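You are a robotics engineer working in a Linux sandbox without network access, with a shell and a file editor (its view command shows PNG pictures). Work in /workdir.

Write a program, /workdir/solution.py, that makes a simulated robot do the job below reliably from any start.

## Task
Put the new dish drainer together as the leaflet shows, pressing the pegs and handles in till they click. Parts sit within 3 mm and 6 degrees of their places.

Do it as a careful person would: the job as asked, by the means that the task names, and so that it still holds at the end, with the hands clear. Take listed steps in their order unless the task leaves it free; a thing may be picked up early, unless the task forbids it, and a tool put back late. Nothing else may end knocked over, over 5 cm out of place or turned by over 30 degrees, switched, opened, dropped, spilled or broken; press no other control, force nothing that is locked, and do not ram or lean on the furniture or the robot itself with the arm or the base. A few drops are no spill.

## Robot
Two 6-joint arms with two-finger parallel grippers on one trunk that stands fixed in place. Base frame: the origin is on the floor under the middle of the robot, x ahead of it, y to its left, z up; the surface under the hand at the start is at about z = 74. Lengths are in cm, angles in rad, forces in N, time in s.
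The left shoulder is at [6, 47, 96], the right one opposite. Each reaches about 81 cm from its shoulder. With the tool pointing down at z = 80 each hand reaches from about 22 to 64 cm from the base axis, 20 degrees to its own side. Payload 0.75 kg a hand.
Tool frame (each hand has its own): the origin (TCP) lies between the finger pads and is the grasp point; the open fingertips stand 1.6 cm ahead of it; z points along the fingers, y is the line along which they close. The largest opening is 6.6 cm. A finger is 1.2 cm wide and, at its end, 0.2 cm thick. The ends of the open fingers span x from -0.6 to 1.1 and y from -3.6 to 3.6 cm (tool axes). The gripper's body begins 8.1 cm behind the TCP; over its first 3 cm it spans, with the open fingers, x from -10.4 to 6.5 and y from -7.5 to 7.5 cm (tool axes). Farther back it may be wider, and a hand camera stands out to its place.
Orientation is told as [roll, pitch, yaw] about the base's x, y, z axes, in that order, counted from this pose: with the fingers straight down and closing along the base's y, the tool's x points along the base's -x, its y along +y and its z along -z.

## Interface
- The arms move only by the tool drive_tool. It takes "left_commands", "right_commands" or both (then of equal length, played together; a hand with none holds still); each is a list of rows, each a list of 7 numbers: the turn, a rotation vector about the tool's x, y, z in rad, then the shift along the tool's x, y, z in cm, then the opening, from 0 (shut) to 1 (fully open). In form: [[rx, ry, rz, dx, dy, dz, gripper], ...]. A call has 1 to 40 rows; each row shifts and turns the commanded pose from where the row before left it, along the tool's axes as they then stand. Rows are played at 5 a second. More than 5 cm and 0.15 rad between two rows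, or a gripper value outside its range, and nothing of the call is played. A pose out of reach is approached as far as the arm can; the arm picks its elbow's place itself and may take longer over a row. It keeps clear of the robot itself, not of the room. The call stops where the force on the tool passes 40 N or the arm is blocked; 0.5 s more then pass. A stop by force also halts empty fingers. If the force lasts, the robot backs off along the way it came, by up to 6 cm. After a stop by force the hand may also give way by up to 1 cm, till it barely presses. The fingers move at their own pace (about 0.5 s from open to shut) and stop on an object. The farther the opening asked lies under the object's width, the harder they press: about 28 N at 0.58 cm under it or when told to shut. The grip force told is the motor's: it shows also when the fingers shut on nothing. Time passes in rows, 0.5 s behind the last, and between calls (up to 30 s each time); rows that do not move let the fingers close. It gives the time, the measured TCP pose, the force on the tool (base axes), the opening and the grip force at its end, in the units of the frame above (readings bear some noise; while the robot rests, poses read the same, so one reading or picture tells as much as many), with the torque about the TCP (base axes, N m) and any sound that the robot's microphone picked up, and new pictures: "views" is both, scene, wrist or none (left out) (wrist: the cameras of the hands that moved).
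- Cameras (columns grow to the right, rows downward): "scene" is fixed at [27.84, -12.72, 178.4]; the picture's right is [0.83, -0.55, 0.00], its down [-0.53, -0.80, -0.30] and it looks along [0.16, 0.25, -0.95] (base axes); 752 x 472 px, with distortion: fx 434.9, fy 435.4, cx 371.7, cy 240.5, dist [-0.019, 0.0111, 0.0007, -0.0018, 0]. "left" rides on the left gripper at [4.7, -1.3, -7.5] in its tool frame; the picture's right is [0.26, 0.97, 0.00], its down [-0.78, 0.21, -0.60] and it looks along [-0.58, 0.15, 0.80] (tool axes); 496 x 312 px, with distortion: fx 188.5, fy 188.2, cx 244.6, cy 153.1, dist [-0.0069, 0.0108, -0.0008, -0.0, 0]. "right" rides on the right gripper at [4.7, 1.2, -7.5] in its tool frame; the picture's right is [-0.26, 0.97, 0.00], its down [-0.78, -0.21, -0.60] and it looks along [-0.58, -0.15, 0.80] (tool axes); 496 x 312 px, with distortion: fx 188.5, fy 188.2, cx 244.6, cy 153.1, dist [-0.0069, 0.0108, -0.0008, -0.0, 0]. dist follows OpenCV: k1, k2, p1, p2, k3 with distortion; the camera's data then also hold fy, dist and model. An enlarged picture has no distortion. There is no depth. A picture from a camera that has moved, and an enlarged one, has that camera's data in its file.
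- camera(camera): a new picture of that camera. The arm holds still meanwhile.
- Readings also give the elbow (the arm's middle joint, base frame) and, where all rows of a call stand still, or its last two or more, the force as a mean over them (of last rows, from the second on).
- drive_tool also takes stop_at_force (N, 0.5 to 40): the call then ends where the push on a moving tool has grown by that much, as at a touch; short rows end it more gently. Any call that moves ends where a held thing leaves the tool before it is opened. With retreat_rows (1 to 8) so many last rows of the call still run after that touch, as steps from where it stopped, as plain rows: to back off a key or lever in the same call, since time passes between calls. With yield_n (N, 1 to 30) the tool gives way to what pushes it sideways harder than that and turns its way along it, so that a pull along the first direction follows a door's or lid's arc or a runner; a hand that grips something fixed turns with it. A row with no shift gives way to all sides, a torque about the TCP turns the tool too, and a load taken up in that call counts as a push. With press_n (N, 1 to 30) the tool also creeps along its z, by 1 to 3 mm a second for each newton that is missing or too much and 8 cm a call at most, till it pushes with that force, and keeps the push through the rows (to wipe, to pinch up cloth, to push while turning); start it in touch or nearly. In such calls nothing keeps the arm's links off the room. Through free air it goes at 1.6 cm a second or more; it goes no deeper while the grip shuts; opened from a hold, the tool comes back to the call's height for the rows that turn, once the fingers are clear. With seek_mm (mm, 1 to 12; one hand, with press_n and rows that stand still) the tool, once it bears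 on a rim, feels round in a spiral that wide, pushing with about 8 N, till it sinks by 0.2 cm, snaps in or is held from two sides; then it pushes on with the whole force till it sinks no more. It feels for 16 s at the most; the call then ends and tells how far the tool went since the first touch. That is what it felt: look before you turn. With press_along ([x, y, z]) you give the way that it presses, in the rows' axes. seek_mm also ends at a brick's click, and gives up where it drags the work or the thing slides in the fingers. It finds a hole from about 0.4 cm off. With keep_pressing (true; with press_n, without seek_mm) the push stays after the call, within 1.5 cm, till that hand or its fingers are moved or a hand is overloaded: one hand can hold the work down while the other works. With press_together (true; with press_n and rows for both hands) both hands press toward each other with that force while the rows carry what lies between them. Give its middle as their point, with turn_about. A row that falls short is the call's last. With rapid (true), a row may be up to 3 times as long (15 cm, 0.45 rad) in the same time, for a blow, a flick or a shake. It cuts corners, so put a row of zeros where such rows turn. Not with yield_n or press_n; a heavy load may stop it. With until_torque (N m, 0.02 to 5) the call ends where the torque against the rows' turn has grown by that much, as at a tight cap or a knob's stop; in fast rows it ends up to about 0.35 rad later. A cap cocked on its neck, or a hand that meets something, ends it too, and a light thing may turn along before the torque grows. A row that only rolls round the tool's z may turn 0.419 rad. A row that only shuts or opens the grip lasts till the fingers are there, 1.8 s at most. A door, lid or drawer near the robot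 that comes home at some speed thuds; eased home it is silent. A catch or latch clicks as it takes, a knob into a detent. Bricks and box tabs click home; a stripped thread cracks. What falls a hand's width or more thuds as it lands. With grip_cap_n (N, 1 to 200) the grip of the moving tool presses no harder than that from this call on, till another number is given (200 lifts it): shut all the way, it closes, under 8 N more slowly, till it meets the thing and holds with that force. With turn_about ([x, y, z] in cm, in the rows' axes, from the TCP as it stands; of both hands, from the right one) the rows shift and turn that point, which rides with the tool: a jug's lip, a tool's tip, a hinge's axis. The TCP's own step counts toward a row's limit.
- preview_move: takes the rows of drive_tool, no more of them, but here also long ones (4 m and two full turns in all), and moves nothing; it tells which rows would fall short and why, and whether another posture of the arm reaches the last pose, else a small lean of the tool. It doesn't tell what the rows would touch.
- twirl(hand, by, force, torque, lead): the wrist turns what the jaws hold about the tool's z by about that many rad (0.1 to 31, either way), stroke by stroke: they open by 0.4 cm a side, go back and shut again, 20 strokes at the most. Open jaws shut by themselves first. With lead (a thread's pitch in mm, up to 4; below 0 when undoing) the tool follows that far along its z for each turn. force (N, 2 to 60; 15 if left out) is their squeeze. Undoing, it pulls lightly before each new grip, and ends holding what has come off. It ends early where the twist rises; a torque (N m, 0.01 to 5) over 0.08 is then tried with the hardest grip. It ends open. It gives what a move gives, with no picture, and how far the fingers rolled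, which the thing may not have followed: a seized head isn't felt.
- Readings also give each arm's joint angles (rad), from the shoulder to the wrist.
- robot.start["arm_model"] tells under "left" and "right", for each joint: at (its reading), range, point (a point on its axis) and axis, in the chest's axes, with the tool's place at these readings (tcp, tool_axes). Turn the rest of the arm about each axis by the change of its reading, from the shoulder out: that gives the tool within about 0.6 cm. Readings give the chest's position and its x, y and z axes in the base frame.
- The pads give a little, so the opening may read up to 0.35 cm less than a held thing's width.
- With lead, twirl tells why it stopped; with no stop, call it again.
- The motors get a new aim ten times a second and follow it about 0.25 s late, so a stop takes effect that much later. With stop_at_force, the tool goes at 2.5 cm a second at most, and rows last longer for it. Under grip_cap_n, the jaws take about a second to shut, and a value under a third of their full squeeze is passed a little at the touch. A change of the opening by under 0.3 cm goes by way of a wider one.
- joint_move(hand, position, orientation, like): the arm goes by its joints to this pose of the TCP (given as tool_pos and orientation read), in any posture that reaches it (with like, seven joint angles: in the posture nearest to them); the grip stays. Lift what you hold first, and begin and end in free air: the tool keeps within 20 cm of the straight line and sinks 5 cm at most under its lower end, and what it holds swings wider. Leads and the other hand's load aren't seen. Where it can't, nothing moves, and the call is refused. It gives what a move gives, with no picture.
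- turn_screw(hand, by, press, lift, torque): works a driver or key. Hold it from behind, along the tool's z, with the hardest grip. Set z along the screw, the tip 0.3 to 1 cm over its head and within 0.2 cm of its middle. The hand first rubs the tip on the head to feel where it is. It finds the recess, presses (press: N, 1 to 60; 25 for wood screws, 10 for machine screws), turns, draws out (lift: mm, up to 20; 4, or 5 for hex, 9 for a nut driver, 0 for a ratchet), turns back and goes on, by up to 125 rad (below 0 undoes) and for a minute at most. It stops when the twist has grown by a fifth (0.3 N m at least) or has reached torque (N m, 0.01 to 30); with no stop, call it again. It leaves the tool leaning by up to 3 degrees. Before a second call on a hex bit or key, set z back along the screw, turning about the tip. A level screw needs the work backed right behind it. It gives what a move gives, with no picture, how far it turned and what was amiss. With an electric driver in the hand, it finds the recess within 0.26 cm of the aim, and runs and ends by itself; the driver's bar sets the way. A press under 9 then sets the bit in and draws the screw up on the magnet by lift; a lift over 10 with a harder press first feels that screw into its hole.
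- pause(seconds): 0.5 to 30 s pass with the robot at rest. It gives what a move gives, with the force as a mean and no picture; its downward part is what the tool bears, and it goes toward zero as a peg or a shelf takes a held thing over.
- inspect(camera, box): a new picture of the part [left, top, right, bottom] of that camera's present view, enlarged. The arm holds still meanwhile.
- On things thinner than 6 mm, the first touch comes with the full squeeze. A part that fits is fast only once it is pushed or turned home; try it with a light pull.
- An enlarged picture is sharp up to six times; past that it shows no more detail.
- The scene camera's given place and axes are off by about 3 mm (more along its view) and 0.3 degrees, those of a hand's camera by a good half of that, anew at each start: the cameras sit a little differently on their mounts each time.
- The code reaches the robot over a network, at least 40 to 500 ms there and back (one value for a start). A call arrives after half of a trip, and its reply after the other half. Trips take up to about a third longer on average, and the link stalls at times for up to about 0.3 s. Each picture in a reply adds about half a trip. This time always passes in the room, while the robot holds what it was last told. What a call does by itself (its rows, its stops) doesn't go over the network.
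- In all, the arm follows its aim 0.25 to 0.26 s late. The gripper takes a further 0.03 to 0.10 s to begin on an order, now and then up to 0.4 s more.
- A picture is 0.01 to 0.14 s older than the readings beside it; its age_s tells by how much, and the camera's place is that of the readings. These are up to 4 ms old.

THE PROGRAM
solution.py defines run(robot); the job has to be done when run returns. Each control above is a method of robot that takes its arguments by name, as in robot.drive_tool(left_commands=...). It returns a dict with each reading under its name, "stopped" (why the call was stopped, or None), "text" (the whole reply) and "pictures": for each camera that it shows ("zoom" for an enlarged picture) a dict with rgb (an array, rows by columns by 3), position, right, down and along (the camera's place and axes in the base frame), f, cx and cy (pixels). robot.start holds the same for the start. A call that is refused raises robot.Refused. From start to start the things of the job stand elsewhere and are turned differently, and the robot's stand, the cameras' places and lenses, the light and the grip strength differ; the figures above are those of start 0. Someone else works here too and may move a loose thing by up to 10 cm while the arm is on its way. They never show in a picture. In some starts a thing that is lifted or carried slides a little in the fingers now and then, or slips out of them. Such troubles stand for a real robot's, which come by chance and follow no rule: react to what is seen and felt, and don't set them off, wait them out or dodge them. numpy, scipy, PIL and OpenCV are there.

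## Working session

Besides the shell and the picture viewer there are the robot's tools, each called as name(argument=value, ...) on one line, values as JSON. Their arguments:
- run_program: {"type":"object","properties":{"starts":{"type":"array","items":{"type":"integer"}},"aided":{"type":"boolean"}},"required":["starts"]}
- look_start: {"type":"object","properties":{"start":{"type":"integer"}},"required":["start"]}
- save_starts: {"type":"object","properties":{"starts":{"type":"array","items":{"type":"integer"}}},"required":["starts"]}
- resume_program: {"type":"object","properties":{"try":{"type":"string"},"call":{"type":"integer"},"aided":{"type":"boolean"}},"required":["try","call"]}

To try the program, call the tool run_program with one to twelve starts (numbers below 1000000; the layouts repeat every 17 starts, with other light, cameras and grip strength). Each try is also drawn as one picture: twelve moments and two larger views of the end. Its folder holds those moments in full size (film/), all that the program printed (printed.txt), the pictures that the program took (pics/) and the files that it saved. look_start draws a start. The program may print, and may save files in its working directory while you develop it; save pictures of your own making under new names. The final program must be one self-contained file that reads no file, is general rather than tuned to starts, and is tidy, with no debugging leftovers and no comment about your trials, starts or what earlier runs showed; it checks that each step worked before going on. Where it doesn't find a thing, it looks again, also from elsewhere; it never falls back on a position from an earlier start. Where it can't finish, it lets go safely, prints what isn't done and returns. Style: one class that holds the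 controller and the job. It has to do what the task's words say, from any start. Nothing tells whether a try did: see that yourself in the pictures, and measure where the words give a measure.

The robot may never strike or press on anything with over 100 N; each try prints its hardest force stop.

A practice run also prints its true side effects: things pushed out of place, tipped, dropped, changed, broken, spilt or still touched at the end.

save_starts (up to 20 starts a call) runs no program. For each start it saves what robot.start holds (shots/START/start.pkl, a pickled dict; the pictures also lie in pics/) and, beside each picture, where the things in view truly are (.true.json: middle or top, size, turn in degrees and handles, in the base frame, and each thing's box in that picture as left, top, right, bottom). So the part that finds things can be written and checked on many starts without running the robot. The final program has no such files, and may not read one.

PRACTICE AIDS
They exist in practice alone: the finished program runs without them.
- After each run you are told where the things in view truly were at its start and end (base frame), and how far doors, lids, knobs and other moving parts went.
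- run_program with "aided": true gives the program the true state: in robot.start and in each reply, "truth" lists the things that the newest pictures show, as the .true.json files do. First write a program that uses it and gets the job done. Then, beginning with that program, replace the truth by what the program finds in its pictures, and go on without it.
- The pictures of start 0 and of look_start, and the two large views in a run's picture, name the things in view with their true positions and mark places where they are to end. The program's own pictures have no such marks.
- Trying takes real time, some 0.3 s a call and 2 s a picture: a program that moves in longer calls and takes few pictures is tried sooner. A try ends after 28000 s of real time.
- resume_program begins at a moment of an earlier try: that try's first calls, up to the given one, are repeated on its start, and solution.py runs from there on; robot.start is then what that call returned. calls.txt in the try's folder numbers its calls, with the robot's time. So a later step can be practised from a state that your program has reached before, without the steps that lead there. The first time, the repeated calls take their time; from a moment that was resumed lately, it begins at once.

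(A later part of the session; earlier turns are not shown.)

```bash
cd /workdir; cat dev/e_survey.py dev/e_zplan.py
```

```text
# ---------------------------------------------------------------- the table from above

CELL = 0.5
MAP_X, MAP_Y = np.arange(12, 88, CELL), np.arange(-66, 70, CELL)
PLANAR = [1.5, 1.5, 0.02, 0.001, 0.001, 0.1]


def from_above(view, image, height):
    """An image of the view, laid out on the map's cells at this height over the table."""
    pixels = project(view, grid(MAP_X, MAP_Y, [TABLE_Z + height]))[0].reshape(len(MAP_X), -1, 2)
    return cv2.remap(image.astype(np.float32), pixels.astype(np.float32), None, cv2.INTER_LINEAR)


def colours(view):
    """Masks of the view's wood, greys, tray colour, red and teal. The wood's own colour sets the white balance."""
    r, g, b = cv2.split(np.log(cv2.GaussianBlur(view.rgb, (0, 0), 0.7) + 8))
    warm, yellow = r - g, g - b
    brown = (warm > 0.2) & (warm < 0.6) & (yellow > 0.1)
    warm, yellow = warm - np.median(warm[brown]) + 0.35, yellow - np.median(yellow[brown]) + 0.25
    light = np.exp(g - np.median(g[brown]))
    red, teal = (warm > 0.7) | ((warm > 0.14) & (yellow < 0.1) & (light < 0.65)), warm < -0.3
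    return SimpleNamespace(wood=(warm > 0.24) & ~red & (yellow > 0.1), grey=(np.abs(warm) < 0.14) & (np.abs(yellow) < 0.13),
                           tray=(warm < 0.23) & ~teal & (yellow > 0.17), red=red, teal=teal, light=light)


def table_edge(view, masks):
    """How far ahead the table begins."""
    middle = np.abs(MAP_Y) < 55
    wood = from_above(view, masks.wood * masks.light, 0)[:, middle].mean(1)
    rise = wood[3:] - wood[:-3]
    return float(MAP_X[np.argmax(rise[: len(rise) * 2 // 5])] + 1.5 * CELL)


def peaks(scores, count, apart):
    """The best few cells (x, y, layer) of scores (layer, x, y) that lie apart from each other."""
    layers, best, found = scores.argmax(0), scores.max(0), []
    for _ in range(count):
        i, j = np.unravel_index(np.argmax(best), best.shape)
        found.append((MAP_X[i], MAP_Y[j], layers[i, j]))
        best[np.hypot(MAP_X[:, None] - MAP_X[i], MAP_Y - MAP_Y[j]) < apart] = -9
    return found


def dish_guesses(view, masks, kind, edge):
    """Poses on the table at which a patch of the dish's colour and size lies, either way round."""
    own = masks.grey if kind == "base" else masks.tray
    patch = from_above(view, np.where(view.hidden, 0.4, own + 0.5 * (masks.red | masks.teal)), 1.0) * (MAP_X[:, None] > BODY_ENDS[0])
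    half = SHAPES[kind].edges[:, :2].max(0)
    cells, yaws, scores = grid(span(23, CELL), span(23, CELL), [0]), np.radians(np.arange(0, 180, 4)), []
    for yaw in yaws:
        out = (np.abs(carry(flat(0, 0, 0, -yaw), cells)[:, :2]) - half).max(1).reshape(int(math.sqrt(len(cells))), -1)
        inside, border, around = out < 0, (out < 0) & (out > -2), (out > 0) & (out < 2)
        kernel = 0.5 * inside / inside.sum() + 0.5 * border / border.sum() - 0.7 * around / around.sum()
        scores.append(cv2.filter2D(patch, -1, kernel.astype(np.float32)) - (MAP_X[:, None] < edge + 4))
    return [flat(x, y, TABLE_Z, yaws[k] + flip) for x, y, k in peaks(np.array(scores), 3, 12) for flip in (0, math.pi)]


def cup_guesses(view, masks):
    """Places at which something red of a cup's size stands."""
    layers = [cv2.blur(from_above(view, masks.red, height), (9, 9)) for height in (1.0, 3.5, 6.0, 8.8)]
    beyond = np.minimum(*[cv2.blur(from_above(view, masks.red, height), (9, 9)) for height in (-5.0, 14.5)])
    scores = 0.5 * np.mean(layers, axis=0) + 0.5 * np.min(layers, axis=0) - 0.1 * beyond
    return [(x, y) for x, y, _ in peaks(scores[None], 6, 5.5) if scores[MAP_X == x, MAP_Y == y] > 0.45]


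def fit_flat(view, host, contents, T, others=(), shift=1.5, turn=0.07, slack=2):
    """Lays a thing that stands on the table, with what it holds, on a view of the scene camera."""
    things = [(host, T, -1)] + [(kind, T @ at, 1.15) for kind, at in contents]
    steps = grid(*[span(shift, max(0.3, shift / 10))] * 2, [0], [0], [0], span(turn, 0.025 if contents or host != "cup" else 0.1))
    E, score = register(view, things, others, T, PLANAR, steps, slack)
    T = E @ T
    shown = 1 - lookup(view.hidden, project(view, carry(T, SHAPES[host].edges[:, :3]))[0], 1).mean()
    return flat(*T[:3, 3], yaw_of(T)), score * min(1, shown / 0.4)


def find_dish(view, masks, name, contents, last, edge):
    """The pose of the base or of a tray, sought first where it last stood, then round that place, then anywhere; and how well it fits."""
    fits = [fit_flat(view, name, contents, T) for T in last]
    if not fits or fits[0][1] < 0.5:
        fits += [fit_flat(view, name, contents, T, (), 4.5, 0.25, 3) for T in last]
    if not fits or fits[-1][1] < 0.5:
        for T in dish_guesses(view, masks, name, edge):
            fits.append(fit_flat(view, name, contents, T))
            if fits[-1][1] > 0.5:
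                break
    return max(fits, key=lambda fit: fit[1])


def distances(cells):
    """How far each cell of the map lies from these cells; inside them it is negative."""
    cells = cv2.morphologyEx(cells.astype(np.uint8), cv2.MORPH_OPEN, np.ones((4, 4), np.uint8))
    return CELL * (cv2.distanceTransform(1 - cells, cv2.DIST_L2, 5) - cv2.distanceTransform(cells, cv2.DIST_L2, 5))


def ground(view, masks, things, edge):
    """Two maps: how far each cell lies from anything but these things (kind, pose), and how far bare table is seen round it.

    Greys near the table's edge are the floor's or the robot's. What is not seen counts as free only in the table's front part.
    """
    known = np.zeros_like(view.hidden)
    for kind, T in things:
        paint_hull(known, project(view, carry(T, np.vstack([SHAPES[kind].edges[:, :3], SHAPES[kind].rods[:, :3]])))[0])
    strange = from_above(view, ~masks.wood & (grown(known, 4) == 0) & (masks.light > 0.3), 0) > 0.5
    unseen = [from_above(view, view.hidden == 0, height) < 0.5 for height in (0, 9.5)]
    floor = (grown((from_above(view, masks.grey, 0) > 0.5).astype(np.uint8), 2) > 0) & (MAP_X[:, None] < edge + 25)
    ahead = MAP_X[:, None] - edge
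    return distances(np.where(unseen[0], ahead > 42, strange & ~floor & (ahead > 2))), distances(strange | unseen[0] | unseen[1] | (ahead < 0))


# ---------------------------------------------------------------- grasps

# Per kind: height of the grip on the part, its width there, the opening to come with and the one to let go with.
GRIP = dict(tall=(8.95, 0.7, 2.8, 1.3), low=(6.15, 0.7, 2.8, 1.2), handle=(6.0, 0.9, 3.0, 1.6), peg=(7.2, 1.2, 3.4, 2.4), cup=(7.4, 5.2, 6.6, 6.1))
# Parts travel this far above their seats.
CARRY = 10.9


def grasps(kind):
    """Tool poses in the part's frame by style and turn, and a cost for each style. The tool leans with its camera's side down."""
    count = dict(peg=12, cup=4).get(kind, 2)
    styles = grid([0, 0.2, 0.36, 0.5, 0.64][kind == "handle":], [0, -0.12, 0.12] if kind in ("tall", "low") else [0])
    poses = [[flat(0, 0, GRIP[kind][0], 2 * math.pi * k / count) @ pose((0 if kind == "peg" else -2.4 * lean, 0, 0), (roll, 0, 0))
              @ pose(turn=(0, -lean, 0)) @ TOOL_DOWN @ pose((-0.25, 0, -0.7)) for k in range(count)] for lean, roll in styles]
    return np.array(poses), 0.5 * styles[:, 0] + 12 * styles[:, 0] ** 4 + np.abs(styles[:, 1])


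GRASPS = {kind: grasps(kind) for kind in GRIP}

# The base is moved by a grip across its rim and the wall of an empty socket: place, turn and width of such grips.
RIM_GRIPS = [(x, -8.875, 0, 5.25) for x in (-10.8, -3.6, 3.6, 10.8)] + [(x, 0, QUARTER, 2.8) for x in (-15.6, 15.6)] + [(9.5, 10.665, 0, 1.67)]
# For each way to hold the base: the tool's pose in the base's frame, the width and the lean.
HOLDS = [(flat(x, y, 0.75, turn + flip) @ pose((0, 0, 0.6 * lean), (0, -lean, 0)) @ TOOL_DOWN @ pose((-0.25, 0, -1.6)), width, lean)
         for x, y, turn, width in RIM_GRIPS for flip in (0, math.pi) for lean in (0, 0.35)]


def seat_pose(seat):
    _, x, y, turn = seat
    return flat(x, y, FLOOR_Z, turn)


def balls_of(things):
    """Balls (centre, radius) that cover the upper parts of these things (kind, pose)."""
    return np.vstack([np.zeros((0, 4))] + [np.column_stack([carry(T, SHAPES[kind].balls[:, :3]), SHAPES[kind].balls[:, 3]]) for kind, T in things])


def crowding(tools, opening, balls):
    """For each of the tool's poses, a cost for the hand's coming near the balls."""
    gaps = np.reshape([clearance(T, opening, balls) for T in tools.reshape(-1, 4, 4)], tools.shape[:-2])
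    return (np.maximum(1.2 - gaps, 0) / 0.9) ** 2 + 20 * (gaps < 0)


# ---------------------------------------------------------------- where the base should stand

SHIFT_STEP, TURN_STEP, TURNS = 1.25, math.pi / 24, 48
NEVER = 1e4


def over_table(poses, points):
    """Where points of a level frame lie (pose, point, x and y) at each of its poses."""
    return np.tensordot(poses[:, :2, [0, 1, 3]], np.column_stack([points[:, :2], np.ones(len(points))]), (2, 1)).transpose(0, 2, 1)


def at_cells(image, points):
    """A map's values under the points."""
    i = np.clip((points[..., 0] - MAP_X[0]) / CELL + 0.5, 0, len(MAP_X) - 1).astype(int)
    j = np.clip((points[..., 1] - MAP_Y[0]) / CELL + 0.5, 0, len(MAP_Y) - 1).astype(int)
    return image[i, j]


def gaps_to(T, half, radius):
    """How far each cell of the map lies outside a rounded rectangle."""
    out = np.abs(carry(inverse(T), grid(MAP_X, MAP_Y, [0]))[:, :2]) - half + radius
    return (np.linalg.norm(out.clip(0), axis=1) + out.max(1).clip(None, 0) - radius).reshape(len(MAP_X), -1)


def height_map(balls, trays):
    """For each cell, the height that the hand has to stay above."""
    heights = np.zeros((len(MAP_X), len(MAP_Y)), np.float32)
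    for T in trays:
        heights[gaps_to(T, (14.5, 11.5), 1.8) < 0.2] = TABLE_Z + 1.5
    for x, y, z, radius in balls[np.argsort(balls[:, 2])]:
        centre = round((y - MAP_Y[0]) / CELL), round((x - MAP_X[0]) / CELL)
        cv2.circle(heights, centre, round((radius + 1.3) / CELL), z + radius + 0.8, -1)
    return heights


def bumps(bases, tool, opening, heights):
    """At which poses of the base the hand, at this pose in the base's frame, comes under the heights."""
    out = opening / 2
    points = carry(tool, np.vstack([grid([0.25], [-out - 0.3, out + 0.3], [1.5]), grid([-1.3, 1.8], [-out - 1.3, out + 1.3], [-1.3]),
                                    grid([-2.4, 0, 2.9], [-out - 4.4, -out - 2, out + 2, out + 4.4], [-4.1]),
                                    grid([-2.7, 3.2], span(7.5, 2.5), [-6.5]), grid([6.7], span(3.4, 2.2), [-6.4]), grid([6.5], span(7.5, 2.5), [-8.1])]))
    points = points[TABLE_Z + points[:, 2] < heights.max()]
    return (TABLE_Z + points[:, 2] < at_cells(heights, over_table(bases, points))).any(1)


def base_lattice(base, trays, gaps, bounds, cups, edge):
    """The poses that the base can take: poses, the present one's number, pairs of neighbours, the cost of each such move and of each pose.

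    gaps, bounds and cups: maps of the distances to what it should not touch, to what it must stay out of, and to the cups.
    It costs most to brush a tray on a way toward that tray's middle, for the base would take it along.
    """
    xs, ys = base[0, 3] + span(30, SHIFT_STEP), base[1, 3] + span(30, SHIFT_STEP)
    xs = xs[(xs >= min(edge + 9, base[0, 3])) & (xs <= max(edge + 30, base[0, 3]))]
    cells = grid(xs, ys, yaw_of(base) + TURN_STEP * np.arange(TURNS))
    poses = np.tile(np.eye(4), (len(cells), 1, 1))
    poses[:, :3, :3] = Rotation.from_rotvec(cells[:, 2:] * UP).as_matrix()
    poses[:, :3, 3] = cells * [1, 1, 0] + TABLE_Z * UP
    outlines = over_table(poses, ring(17, 11.5, 1.65, 1.5)[0])
    gap, bound = at_cells(gaps, outlines).min(1), at_cells(bounds, outlines).min(1)
    here = np.argmin(np.abs(poses - base).sum((1, 2)))
    free = bound >= min(0, bound[here])
    number = np.where(free, np.cumsum(free) - 1, -1).reshape(len(xs), len(ys), TURNS)
    overhang = np.maximum(edge - outlines[free, :, 0].min(1), 0)
    unease = 0.1 * np.maximum(0.8 - gap[free], 0) + 0.002 * overhang ** 2
    toll = 1 + np.maximum(1.2 - gap[free], 0) ** 2 + 1.5 * (at_cells(cups, outlines[free]).min(1) < 2) + 0.015 * overhang ** 2
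    padded, pairs, costs = np.pad(number, ((1, 1), (1, 1), (0, 0)), constant_values=-1), [], []
    for i, j, k in np.delete(grid(*[[-1, 0, 1]] * 3), 13, axis=0):
        other = np.roll(padded, (i, j, k), (0, 1, 2))[1:-1, 1:-1]
        both = (number >= 0) & (other >= 0)
        pairs.append(np.column_stack([number[both], other[both]]))
        costs.append(0.012 * math.hypot(SHIFT_STEP * i, SHIFT_STEP * j, 14 * TURN_STEP * k) * toll[pairs[-1]].sum(1))
    pairs, costs, outlines = np.vstack(pairs), np.concatenate(costs), outlines[free]
    for T in trays:
        near, far = at_cells(gaps_to(T, (14.5, 11.5), 1.8), outlines), np.linalg.norm(outlines - T[:2, 3], axis=2)
        point = near.argmin(1)[pairs[:, 1]]
        costs += 0.7 * np.maximum(1.4 - near[pairs[:, 1], point], 0) * np.maximum(far[pairs[:, 0], point] - far[pairs[:, 1], point], 0)
    return SimpleNamespace(poses=poses[free], here=number.ravel()[here], pairs=pairs, costs=costs, unease=unease, overhang=overhang)


def hold_graph(lattice, heights, effort):
    """Nodes: each pose of the base, free and then in each hold that a hand can have on it. Links: taking hold, letting go and dragging."""
    count = len(lattice.poses)
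    holds, states, links = [(None, -1)], [np.arange(count)], []
    for hand in SHOULDER:
        for k, (G, width, lean) in enumerate(HOLDS):
            cost = effort(hand, lattice.poses @ G, 0, 1.0)
            able = np.flatnonzero(cost < 1)
            able = able[~bumps(lattice.poses[able], G, width, heights)]
            node = np.full(count, -1)
            node[able] = sum(map(len, states)) + np.arange(len(able))
            ends = able[~bumps(lattice.poses[able], G, width + 1.3, heights)]
            ends_cost = 0.7 + lean + cost[ends]
            pairs = node[lattice.pairs]
            both = (pairs >= 0).all(1)
            links += [np.column_stack([a, b, ends_cost, np.full(len(ends), k)]) for a, b in ((ends, node[ends]), (node[ends], ends))]
            links.append(np.column_stack([pairs[both], lattice.costs[both] * (1 + cost[lattice.pairs[both, 0]]), np.full(both.sum(), k)]))
            holds += [(hand, k)]
            states.append(able)
    return SimpleNamespace(links=np.vstack(links), state=np.concatenate(states), hold=np.repeat(np.arange(len(holds)), list(map(len, states))), holds=holds)


def after_drags(graph, costs, filled):
    """The least cost of each pose if the base may first be dragged, with these seats filled; and the node from which each node is reached."""
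    balls = balls_of([(seat[0], seat_pose(seat)) for seat in filled])
    usable = np.array([clearance(G, width + 1.3, balls) > 0.6 and all(math.dist(seat[1:3], G[:2, 3]) > 3 for seat in filled) for G, width, _ in HOLDS])
    a, b, cost, _ = graph.links[usable[graph.links[:, 3].astype(int)]].T
    source, known, cost = len(graph.state), np.flatnonzero(costs < NEVER), cost * (1 + len(filled) / 14)
    matrix = csr_matrix((np.r_[cost, costs[known] + 1], (np.r_[a, np.full(len(known), source)], np.r_[b, known])), (source + 1,) * 2)
    least, before = dijkstra(matrix, indices=source, return_predecessors=True)
    return least[: len(costs)] - 1, before


def cheapest_course(lattice, graph, steps, filled, seating, reluctance):
    """The drags and seatings that finish the job.

    steps: for each, the orders of (seat, part) that it may be done in. seating gives the cost of one for each pose of the base.
    reluctance: what it costs more to begin with a drag.
    """
    elsewhere = np.arange(len(lattice.poses)) != lattice.here
    costs, history = np.where(elsewhere, np.inf, 0), []
    for orders in steps:
        first, tried = after_drags(graph, costs, filled), []
        if not history:
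            first[0][elsewhere] += reluctance
        for order in orders:
            done, trail = list(filled), []
            for seat, part in order:
                if not trail:
                    mine, before = first
                elif seat[0] in ("tall", "low"):
                    before = None
                else:
                    mine, before = after_drags(graph, mine, done)
                mine = mine + seating(seat, part, done)
                done.append(seat)
                trail.append((seat, part, before))
            tried.append((mine, trail))
        costs, filled = np.min([mine for mine, _ in tried], axis=0), done
        history.append(tried)
    costs = costs + 0.3 * np.maximum(lattice.overhang - 1, 0)
    node, course = int(np.argmin(costs)), []
    total = costs[node]
    for tried in history[::-1] if total < NEVER else []:
        for seat, part, before in min(tried, key=lambda option: option[0][node])[1][::-1]:
            course.append(SimpleNamespace(seat=seat, part=part, path=[]))
            while before is not None and before[node] < len(graph.state):
                held, node = graph.hold[node], before[node]
                if graph.hold[node] and not held:
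                    hand, k = graph.holds[graph.hold[node]]
                    course.append(SimpleNamespace(seat=None, hand=hand, hold=HOLDS[k], path=[]))
                if graph.hold[node]:
                    course[-1].path.insert(0, lattice.poses[graph.state[node]])
    return course[::-1], total
```

```bash
cd /workdir; sed -n 1,400p dev/f_job.py
```

```text
# ---------------------------------------------------------------- the job

WRIST_BOX = [90, 0, 406, 199]
# The empty hand comes over a thing with its TCP at this height.
HOVER_Z = TABLE_Z + 14.2
# A leaning hand stands back by this much times its lean to have the socket in view from high up.
STAND_BACK = 14.0
# From these places, on its own side, a hand looks for what the scene camera does not show.
LOOKOUTS = [(24, 44), (24, 16), (40, 30)]
# How far a view may correct the hand's pose (shift, turn): after a long way, after a short one, and to rule out a near miss.
ROUGHLY_KNOWN = [1.0, 1.0, 0.15, 0.05, 0.05, 0.06]
NEARLY_KNOWN = [0.08, 0.08, 0.04, 0.004, 0.004, 0.006]
FAIRLY_KNOWN = [0.25, 0.25, 0.25, 0.012, 0.012, 0.02]
# The ways in which a held part may lie (along it, across it, up): how far it may be off, and the steps to try.
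GRIPPED = [0.12, 0.12, 0.1, 0.03, 0.015, 0.015], np.zeros((1, 6))
SLIDING = [0.01, 0.12, 0.5, 0.04, 0.004, 0.008], grid([0], [0], np.arange(-1.3, 0.5, 0.1), span(0.06, 0.03), [0], [0])
SWINGING = [0.01, 0.12, 0.03, 0.06, 0.12, 0.008], grid([0], [0], [0], span(0.12, 0.03), span(0.24, 0.02), [0])
# Where a part's foot is slid over the rim of its socket: first across the part, then round a spiral.
SEARCH = [(0, 0), (0, 0.22), (0, -0.22)] + [((0.22 + 0.018 * k) * math.sin(k), -(0.22 + 0.018 * k) * math.cos(k)) for k in range(1, 16)]
# How many of these points are tried. A handle would swing in the fingers, so it is lifted and set down anew instead.
FEELS = dict(tall=3, low=3, cup=len(SEARCH), handle=1, peg=len(SEARCH))
# Where there is no other room to turn the base, it may push a tray this far from where that first stood.
NUDGE = 2.4
# So often a part that stands askew is taken hold of again.
REPAIRS = 4
NAMES = dict(tall="tall hoop", low="low hoop", cup="cup", handle="handle", peg="peg")
CLICKING, ARCHES = ("handle", "peg"), ("tall", "low", "handle")


class DrainerJob:
    """Puts the drainer together. A step that does not work out raises RuntimeError."""

    def __init__(self, robot):
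        self.robot, self.state = robot, robot.start
        self.arms = {}
        for hand in SHOULDER:
            read = self.read(hand)
            mount = inverse(read) @ make_view(robot.start["pictures"][hand]).T
            self.arms[hand] = SimpleNamespace(aim=read, opening=FULL_OPENING, sag=np.zeros(6), skew=np.zeros(6), parked=False, told_mount=mount, mount=mount)
        self.dishes, self.tray_homes, self.edge, self.open_ground, self.bare_table = {}, {}, None, None, None
        # A part's host is a dish, a hand or None for the table; "at" is its pose there.
        starts = [(kind, tray, flat(x, y, FLOOR_Z)) for tray in HOLDERS for kind, x, y in HOLDERS[tray]] + [("cup", None, None)] * 2
        self.parts = [SimpleNamespace(kind=kind, host=host, at=at, seat=None, clicked=False, sure=False, repairs=0,
                                      tried={hand: np.zeros(len(GRASPS[kind][1])) for hand in SHOULDER}) for kind, host, at in starts]
        self.troubles = self.drags = 0

    @property
    def filled(self):
        return [part.seat for part in self.parts if part.host == "base"]

    # ------------------------------------------------------------ moving

    def read(self, hand):
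        return tool_pose(self.state[hand + "_tool_pos"], self.state[hand + "_orientation"])

    def skewed(self, hand, T, sign=1):
        """From poses as the motors read them to the true ones, or back."""
        turn = flat(0, 0, 0, bearing(hand, T.reshape(-1, 4, 4).mean(0)))[:3, :3]
        return moved(T, sign * (self.arms[hand].skew.reshape(2, 3) @ turn.T).ravel())

    def tool(self, hand):
        return self.skewed(hand, self.read(hand))

    def effort(self, hand, tools, lift, margin=0.0):
        """What it costs the arm to come down to these poses from so high above them."""
        reads = self.skewed(hand, tools, -1)
        costs, near = strain(hand, lifted(reads, lift), margin), reads[..., 0, 3] < 31
        costs[near] += 50 * (body_gap(reads[near]) < 0)
        return costs

    def listen(self, reply):
        """Keeps track of the catches, which snap as they take and pop as they let go. A sound is put down to the part nearest to a hand."""
        for sound in re.findall("snap|click|pop", reply["text"]):
            parts = [p for p in self.parts if p.kind in CLICKING and p.host in ("base", *SHOULDER) and p.clicked == (sound == "pop")]
            if parts:
                part = min(parts, key=lambda p: min(math.dist(self.place_of(p)[:2, 3], self.tool(hand)[:2, 3]) for hand in SHOULDER))
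                part.clicked, part.sure = not part.clicked, False
        self.note("", reply=reply)
        return reply

    def drive(self, hand, aims):
        """Plays the aims with the hand's present opening."""
        arm = self.arms[hand]
        aims = [pose_of(hand, joints_of(hand, T)) for T in aims]
        rows = rows_through([arm.aim, *aims], arm.opening)
        for first in range(0, len(rows), 40):
            self.state = self.listen(self.robot.drive_tool(**{hand + "_commands": rows[first:first + 40]}, views="none"))
            if self.state["stopped"]:
                arm.aim = self.read(hand)
                raise RuntimeError(f"the {hand} arm was stopped: {self.state['stopped']}")
            if "out of reach" in self.state["text"]:
                arm.aim = self.resting_aim(hand)
                raise RuntimeError(f"the {hand} arm fell short")
        arm.aim = aims[-1]

    def track(self, hand, targets, pace, load=0.0):
        """Aims that take the tool on straight lines through true poses, leading each joint by its play, and the last joint angles."""
        arm = self.arms[hand]
        corners = [self.read(hand)] + [self.skewed(hand, T, -1) for T in targets]
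        q, side, aims = joints_of(hand, corners[0]), np.zeros(6), []
        for A, B in zip(corners, corners[1:]):
            for T in line(hand, A, B, pace):
                goal = joints_of(hand, T)
                turning = np.abs(goal - q) > 0.0008
                side, q = np.where(turning, np.sign(goal - q), side), np.where(turning, goal, q)
                aims.append(pose_of(hand, goal - arm.sag + load + play(goal) * side))
        return aims, goal

    def go(self, hand, *targets, pace=3.5, learn=0.0):
        """Through the poses. After a way through free air, this share of what is missing is put down to the joints' sag."""
        arm = self.arms[hand]
        aims, goal = self.track(hand, targets, pace)
        self.drive(hand, aims + aims[-1:] * 2 + [pose_of(hand, goal - arm.sag)])
        arm.sag += learn * np.clip(joints_of(hand, self.read(hand)) - goal, -0.02, 0.02)

    def settle(self, hand, target, point=(0, 0, 0), within=0.2):
        """Brings this point of the tool right over its place. Each joint comes from the side that a way down would take."""
        arm = self.arms[hand]
        for gain in (0.8, 0.5, 0.4, 0.3):
            aims, goal = self.track(hand, [target], 1.2)
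            lead = play(goal) * np.where(joints_of(hand, lifted(pose_of(hand, goal), -1)) - goal > -0.0008, 1, -1)
            back, forth, middle = (pose_of(hand, goal - arm.sag + share * lead) for share in (-1.1, 1, 0))
            self.drive(hand, aims[:-1] + [back] * 3 + [forth] * 3 + [middle])
            arm.sag += gain * np.clip(joints_of(hand, self.read(hand)) - goal, -0.02, 0.02)
            miss = carry(self.tool(hand), point) - carry(target, point)
            self.note("settle", miss)
            if math.hypot(*miss[:2]) < within and abs(miss[2]) < 0.3:
                break

    def bear(self, hand, force, over):
        """Slides the tool, level, to over that pose while it bears down with this force; tells how far it sank."""
        height = self.tool(hand)[2, 3]
        target = lifted(over, height - over[2, 3])
        q = joints_of(hand, self.skewed(hand, target, -1))
        torque = joint_rates(hand, q)[2] * -force / 100
        slide, _ = self.track(hand, [target], 0.15, torque / STIFFNESS)
        down = pose_of(hand, q - self.arms[hand].sag + play(q) * np.clip(torque / 0.2, -1, 1) + torque / STIFFNESS)
        self.drive(hand, slide + slide[-1:] + [down] * 3)
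        return height - self.tool(hand)[2, 3]

    def resting_aim(self, hand):
        return pose_of(hand, joints_of(hand, self.read(hand)) - self.arms[hand].sag)

    def relax(self, hand):
        self.drive(hand, [self.resting_aim(hand)] * 3)

    def set_opening(self, hand, opening):
        self.arms[hand].opening = opening
        self.drive(hand, [self.arms[hand].aim] * 3)
        return self.state[hand + "_opening"]

    def rise(self, hand):
        """Straight up till the hand and what it holds are over everything, gently at first."""
        T, part = self.tool(hand), self.held(hand)
        way = TABLE_Z + FLOOR_Z + CARRY - self.place_of(part)[2, 3] if part else HOVER_Z - T[2, 3]
        if way > 0.5:
            first, _ = self.track(hand, [lifted(T, min(way, 2.4))], 0.6)
            rest, goal = self.track(hand, [lifted(T, way)], 1.6)
            self.drive(hand, first + rest[1:] + rest[-1:] + [pose_of(hand, goal - self.arms[hand].sag)])

    def gate(self, hand, x, y, z):
        """A pose on the hand's own side, with the wrist unturned."""
        place = x, math.copysign(y, SHOULDER[hand][1]), z
        return tool_pose(place, (0, 0, bearing(hand, pose(place))))

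    def park(self, hand):
        """Takes the hand out of the scene camera's view and the other hand's way."""
        if not self.arms[hand].parked:
            self.rise(hand)
            self.go(hand, lifted(self.tool(hand), 1.5), self.gate(hand, 27, 26, 103), self.gate(hand, 12, 19, 102), self.gate(hand, -2, 21, 100))
            self.arms[hand].parked = True

    def travel(self, hand, T):
        """Over everything to a pose that is itself high enough."""
        arm = self.arms[hand]
        for other in SHOULDER.keys() - {hand}:
            self.park(other)
        self.rise(hand)
        gates = [self.gate(hand, 12, 19, 102), self.gate(hand, 27, 26, 103)] if arm.parked else [lifted(self.tool(hand), 1.5)]
        arm.parked = False
        self.go(hand, *gates, lifted(T, 2.0), T, learn=0.7)

    # ------------------------------------------------------------ seeing

    def held(self, hand):
        return next((part for part in self.parts if part.host == hand), None)

    def place_of(self, part):
        if part.host in SHOULDER:
            return self.tool(part.host) @ part.at
        return self.dishes[part.host] @ part.at if part.host else part.at

    def standing(self, *but):
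        """The parts (kind, pose) that stand on the table or in a dish."""
        return [(p.kind, self.place_of(p)) for p in self.parts if p.host not in SHOULDER and p.at is not None and not any(p is q for q in but)]

    def group(self, host):
        return [(host, self.dishes[host], -1)] + [(p.kind, self.place_of(p), 1.15) for p in self.parts if p.host == host]

    def look(self, camera, box=None):
        rows, columns, _ = self.robot.start["pictures"][camera]["rgb"].shape
        box = np.clip(box or [0, 0, columns, rows], 0, [columns, rows] * 2).astype(int).tolist()
        return make_view(self.listen(self.robot.inspect(camera=camera, box=box))["pictures"]["zoom"])

    def scene_zoom(self, point, half):
        whole = make_view(self.robot.start["pictures"]["scene"])
        middle, depth = project(whole, point)
        return self.look("scene", [*(middle - half * whole.f / depth), *(middle + half * whole.f / depth)])

    def scene_view(self):
        view = self.look("scene")
        for hand in SHOULDER:
            hide_arm(view, hand, self.read(hand), self.state[hand + "_elbow"])
        return view

    def find_mount(self, hand):
        """Finds where the hand's camera truly sits from where it sees the open fingers."""
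        arm, view = self.arms[hand], self.look(hand)
        view.T = arm.told_mount
        steps = grid(span(0.5, 0.1), span(0.5, 0.1), span(0.7, 0.1), [0], [0], [0])
        E, score = register(view, [("fingers", np.eye(4), -9)], (), pose(view.T[:3, 3]), [0.2, 0.2, 0.3, 0.003, 0.003, 0.003], steps, 2)
        self.note("mount", hand, score, E[:3, 3])
        if score > 0.55:
            arm.mount = inverse(E) @ view.T

    def wrist_view(self, hand, box=WRIST_BOX):
        """A view of the hand's camera, in which a held part has been located."""
        arm, part, opening = self.arms[hand], self.held(hand), self.state[hand + "_opening"]
        view = self.look(hand, box)
        view.read = view.T @ inverse(arm.told_mount)
        view.tool = self.skewed(hand, view.read)
        view.T = view.tool @ arm.mount
        if part:
            self.check_grip(hand)
            view.fingers = arm.mount, opening
            self.locate_held(view, part)
            view.fingers = None
            view.hidden |= grown(silhouette(view, part.kind, view.tool @ part.at), 2)
        hide_fingers(view, view.tool, opening)
        return view

    def table_views(self, missing):
        """Views of the table: first with the arms aside, then with each free hand held high, set right by the dishes that are not missing."""
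        for hand in SHOULDER:
            self.park(hand)
        yield self.scene_view()
        for hand, (x, y) in [(hand, spot) for spot in LOOKOUTS for hand in ("right", "left") if not self.held(hand)]:
            self.travel(hand, flat(x, math.copysign(y, SHOULDER[hand][1]), 101) @ TOOL_DOWN)
            yield self.scene_view()
            view = self.wrist_view(hand, None)
            things = [thing for name in self.dishes if name not in missing for thing in self.group(name)]
            if things:
                self.orient(hand, view, things, True)
            yield view

    def survey(self):
        """Finds the base, the trays, the loose cups and the free ground."""
        dishes, cups, scene = ["base", *HOLDERS], [part for part in self.parts if not part.host], None
        for view in self.table_views(dishes):
            masks = colours(view)
            scene = scene or (view, masks)
            self.edge = self.edge or table_edge(view, masks)
            for name in list(dishes):
                contents = [(p.kind, p.at) for p in self.parts if p.host == name]
                T, score = find_dish(view, masks, name, contents, [self.dishes[name]] if name in self.dishes else [], self.edge)
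                self.note("survey", name, score, T[:2, 3], math.degrees(yaw_of(T)))
                if score > 0.36:
                    self.dishes[name] = T
                if score > 0.36 or not (contents or name == "base"):
                    dishes.remove(name)
            if cups and not dishes:
                cups = self.find_cups(view, masks, cups, view is scene[0])
            self.note("view", view=view)
            if not cups and not dishes:
                break
        else:
            raise RuntimeError(f"not in sight: {', '.join(dishes + [cup.kind for cup in cups])}")
        for tray in HOLDERS:
            if tray not in self.tray_homes or math.dist(self.tray_homes[tray][:2, 3], self.dishes[tray][:2, 3]) > 2 * NUDGE:
                self.tray_homes[tray] = self.dishes[tray]
        self.open_ground, self.bare_table = ground(*scene, self.standing() + list(self.dishes.items()), self.edge)

    def find_cups(self, view, masks, cups, zoom):
        """Gives these cups the places of the cups that the view shows; tells which are left over."""
        others, found = [(kind, T, -1) for kind, T in self.standing(*cups)], []
        for x, y in cup_guesses(view, masks):
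            inside = [name for name, T in self.dishes.items() if (np.abs(carry(inverse(T), (x, y, 0))[:2]) < SHAPES[name].edges[:, :2].max(0) - 1.5).all()]
            if "base" not in inside and x > self.edge:
                fits = [fit_flat(view, "cup", [], flat(x, y, TABLE_Z + FLOOR_Z * bool(inside), yaw), others, 1.5, 0.2) for yaw in (0, 0.52, 1.05)]
                found.append(max(fits, key=lambda fit: fit[1]))
        cups = list(cups)
        for T, score in sorted(found, key=lambda fit: -fit[1]):
            if cups and score > 0.35 and all(math.dist(T[:2, 3], P[:2, 3]) > 5 for kind, P in self.standing(*cups) if kind == "cup"):
                cup = cups.pop(int(np.argmin([0 if cup.at is None else math.dist(cup.at[:2, 3], T[:2, 3]) for cup in cups])))
                cup.at = fit_flat(self.scene_zoom(T[:3, 3] + 5 * UP, 10), "cup", [], T, others, 0.6, 0.2, 4)[0] if zoom else T
                self.note("survey cup", score, cup.at[:3, 3], math.degrees(yaw_of(cup.at)))
        return cups

    def locate_held(self, view, part):
        """Finds how the part lies in the fingers.

        The first view, taken before it is lifted, shows how it was gripped. From there it may slide
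        down on its way; and once it has touched something, it may have swung about the pads.
        """
        P = view.tool @ (part.at if part.gripped is None else part.gripped)
        frame, along = view.tool @ pose((0.25, 0, 0.7)), unit(np.cross(view.tool[:3, 1], P[:3, 2]))
        frame[:3, :3] = np.column_stack([along, np.cross(P[:3, 2], along), P[:3, 2]])
        ways = [GRIPPED] if part.gripped is None else [SLIDING, SWINGING][: 1 + part.touched]
        things, fits = [(part.kind, P, TABLE_Z + MOUTH_Z - P[2, 3] - 0.3)], []
        for spread, steps in ways:
            fits.append(register(view, things, (), frame, spread, (steps.reshape(-1, 3) @ frame[:3, :3].T).reshape(-1, 6), 3))
        self.note("held", *[x for E, score in fits for x in (score, step_between(np.eye(4), inverse(frame) @ E @ frame))])
        E, score = max(fits, key=lambda fit: fit[1])
        if score > 0.3:
            part.at = inverse(view.tool) @ E @ P
        if part.gripped is None or part.touched:
            part.gripped = part.at

    def orient(self, hand, view, things, wide):
        """Finds how the hand truly stands from where its view shows these things; tells whether they were seen there."""
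        told, best = (view.tool, view.T), -1
        turns = grid(span(0.14, 0.014), span(0.14, 0.014), span(0.12, 0.03))
        first = (ROUGHLY_KNOWN, np.hstack([np.cross(turns, view.tool[:3, 3] - view.T[:3, 3]), turns]), 4) if wide else (NEARLY_KNOWN,)
        for search in (first, (FAIRLY_KNOWN, np.random.default_rng(0).normal(size=(5000, 6)) * FAIRLY_KNOWN, 3)):
            E, score = register(view, things, (), pose(view.tool[:3, 3]), *search)
            if score > best + 0.05:
                view.tool, view.T, best = inverse(E) @ view.tool, inverse(E) @ view.T, score
            if best > 0.72:
                break
        skew = step_between(view.read, view.tool).reshape(2, 3) @ flat(0, 0, 0, bearing(hand, view.read))[:3, :3]
        self.note("hand", things[0][0], best, skew.ravel(), view=view)
        if best < (0.45 if wide and not self.troubles else 0.33) or np.linalg.norm(skew[0]) > 3.5 or np.linalg.norm(skew[1]) > 0.2:
            view.tool, view.T = told
            return False
        self.arms[hand].skew = skew.ravel()
        return True

    def sight(self, hand, things, wide=False):
        """A view of the hand's camera, by which the hand has been set right against these things."""
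        view = self.wrist_view(hand)
        if not self.orient(hand, view, things, wide):
            raise RuntimeError(f"the {things[0][0]} is not where it was")
        return view

    # ------------------------------------------------------------ handling

    def check_grip(self, hand):
        """A part that has left the fingers is looked for where it came from."""
        part = self.held(hand)
        if self.state[hand + "_opening"] < GRIP[part.kind][1] / 2:
            part.host, part.at = part.home
            raise RuntimeError(f"the {part.kind} has slipped out of the fingers")

    def hover(self, hand, T, things):
        """Brings the empty hand high over T and sets it right by the sight of these things; gives that pose."""
        high = lifted(T, HOVER_Z - T[2, 3])
        self.travel(hand, high)
        self.sight(hand, things, wide=True)
        return high

    def come_over(self, hand, T, things, opening, height):
        """Brings the open hand to this height over T by the sight of these things; gives the last view."""
        self.rise(hand)
        self.arms[hand].opening = opening
        self.go(hand, self.hover(hand, T, things), lifted(T, height), pace=1.6, learn=0.5)
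        return self.sight(hand, things)

    def gape(self, part, host):
        return GRIP[part.kind][3 if host == "base" else 2]

    def grasp(self, hand, part, G):
        """Shuts the hand on the part, with the tool at G in the part's frame."""
        kind, P, opening = part.kind, self.place_of(part), self.gape(part, part.host)
        clear = SHAPES[kind].balls[:, 2].max() - GRIP[kind][0] + 1.3
        view = self.come_over(hand, P @ G, self.group(part.host) if part.host else [(kind, P, 0.8)], opening, clear + 1.4)
        if part.host:
            E, score = register(view, [(kind, P, 1.15)], (), P, [0.1, 0.1, 0.02, 0.02, 0.02, 0.02])
            self.note("part", score, step_between(P, E @ P))
            if score < 0.3:
                raise RuntimeError(f"the {kind} is not where it should stand")
            P = E @ P
        self.settle(hand, lifted(P @ G, clear + 0.8), within=0.3)
        self.settle(hand, P @ G)
        at = inverse(self.tool(hand)) @ P
        width = self.set_opening(hand, 0)
        self.note("grip", width, self.state[hand + "_grip_force"])
        if abs(width - GRIP[kind][1]) > 0.4:
            self.set_opening(hand, opening)
            raise RuntimeError(f"the fingers missed the {kind}")
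        at[1, 3] -= carry(at, GRIP[kind][0] * UP)[1]
        if part.host != "base":
            part.home, part.hand, part.goal, part.rounds = (part.host, part.at), hand, None, 0
        part.host, part.at, part.grasp, part.gripped, part.touched = hand, at, G, None, False
        self.wrist_view(hand)

    def aim(self, part, place, height, aside=(0, 0)):
        """The tool's pose that holds the part so high over the place, and so far aside in the place's axes."""
        return place @ pose((*aside, height)) @ inverse(part.at)
```

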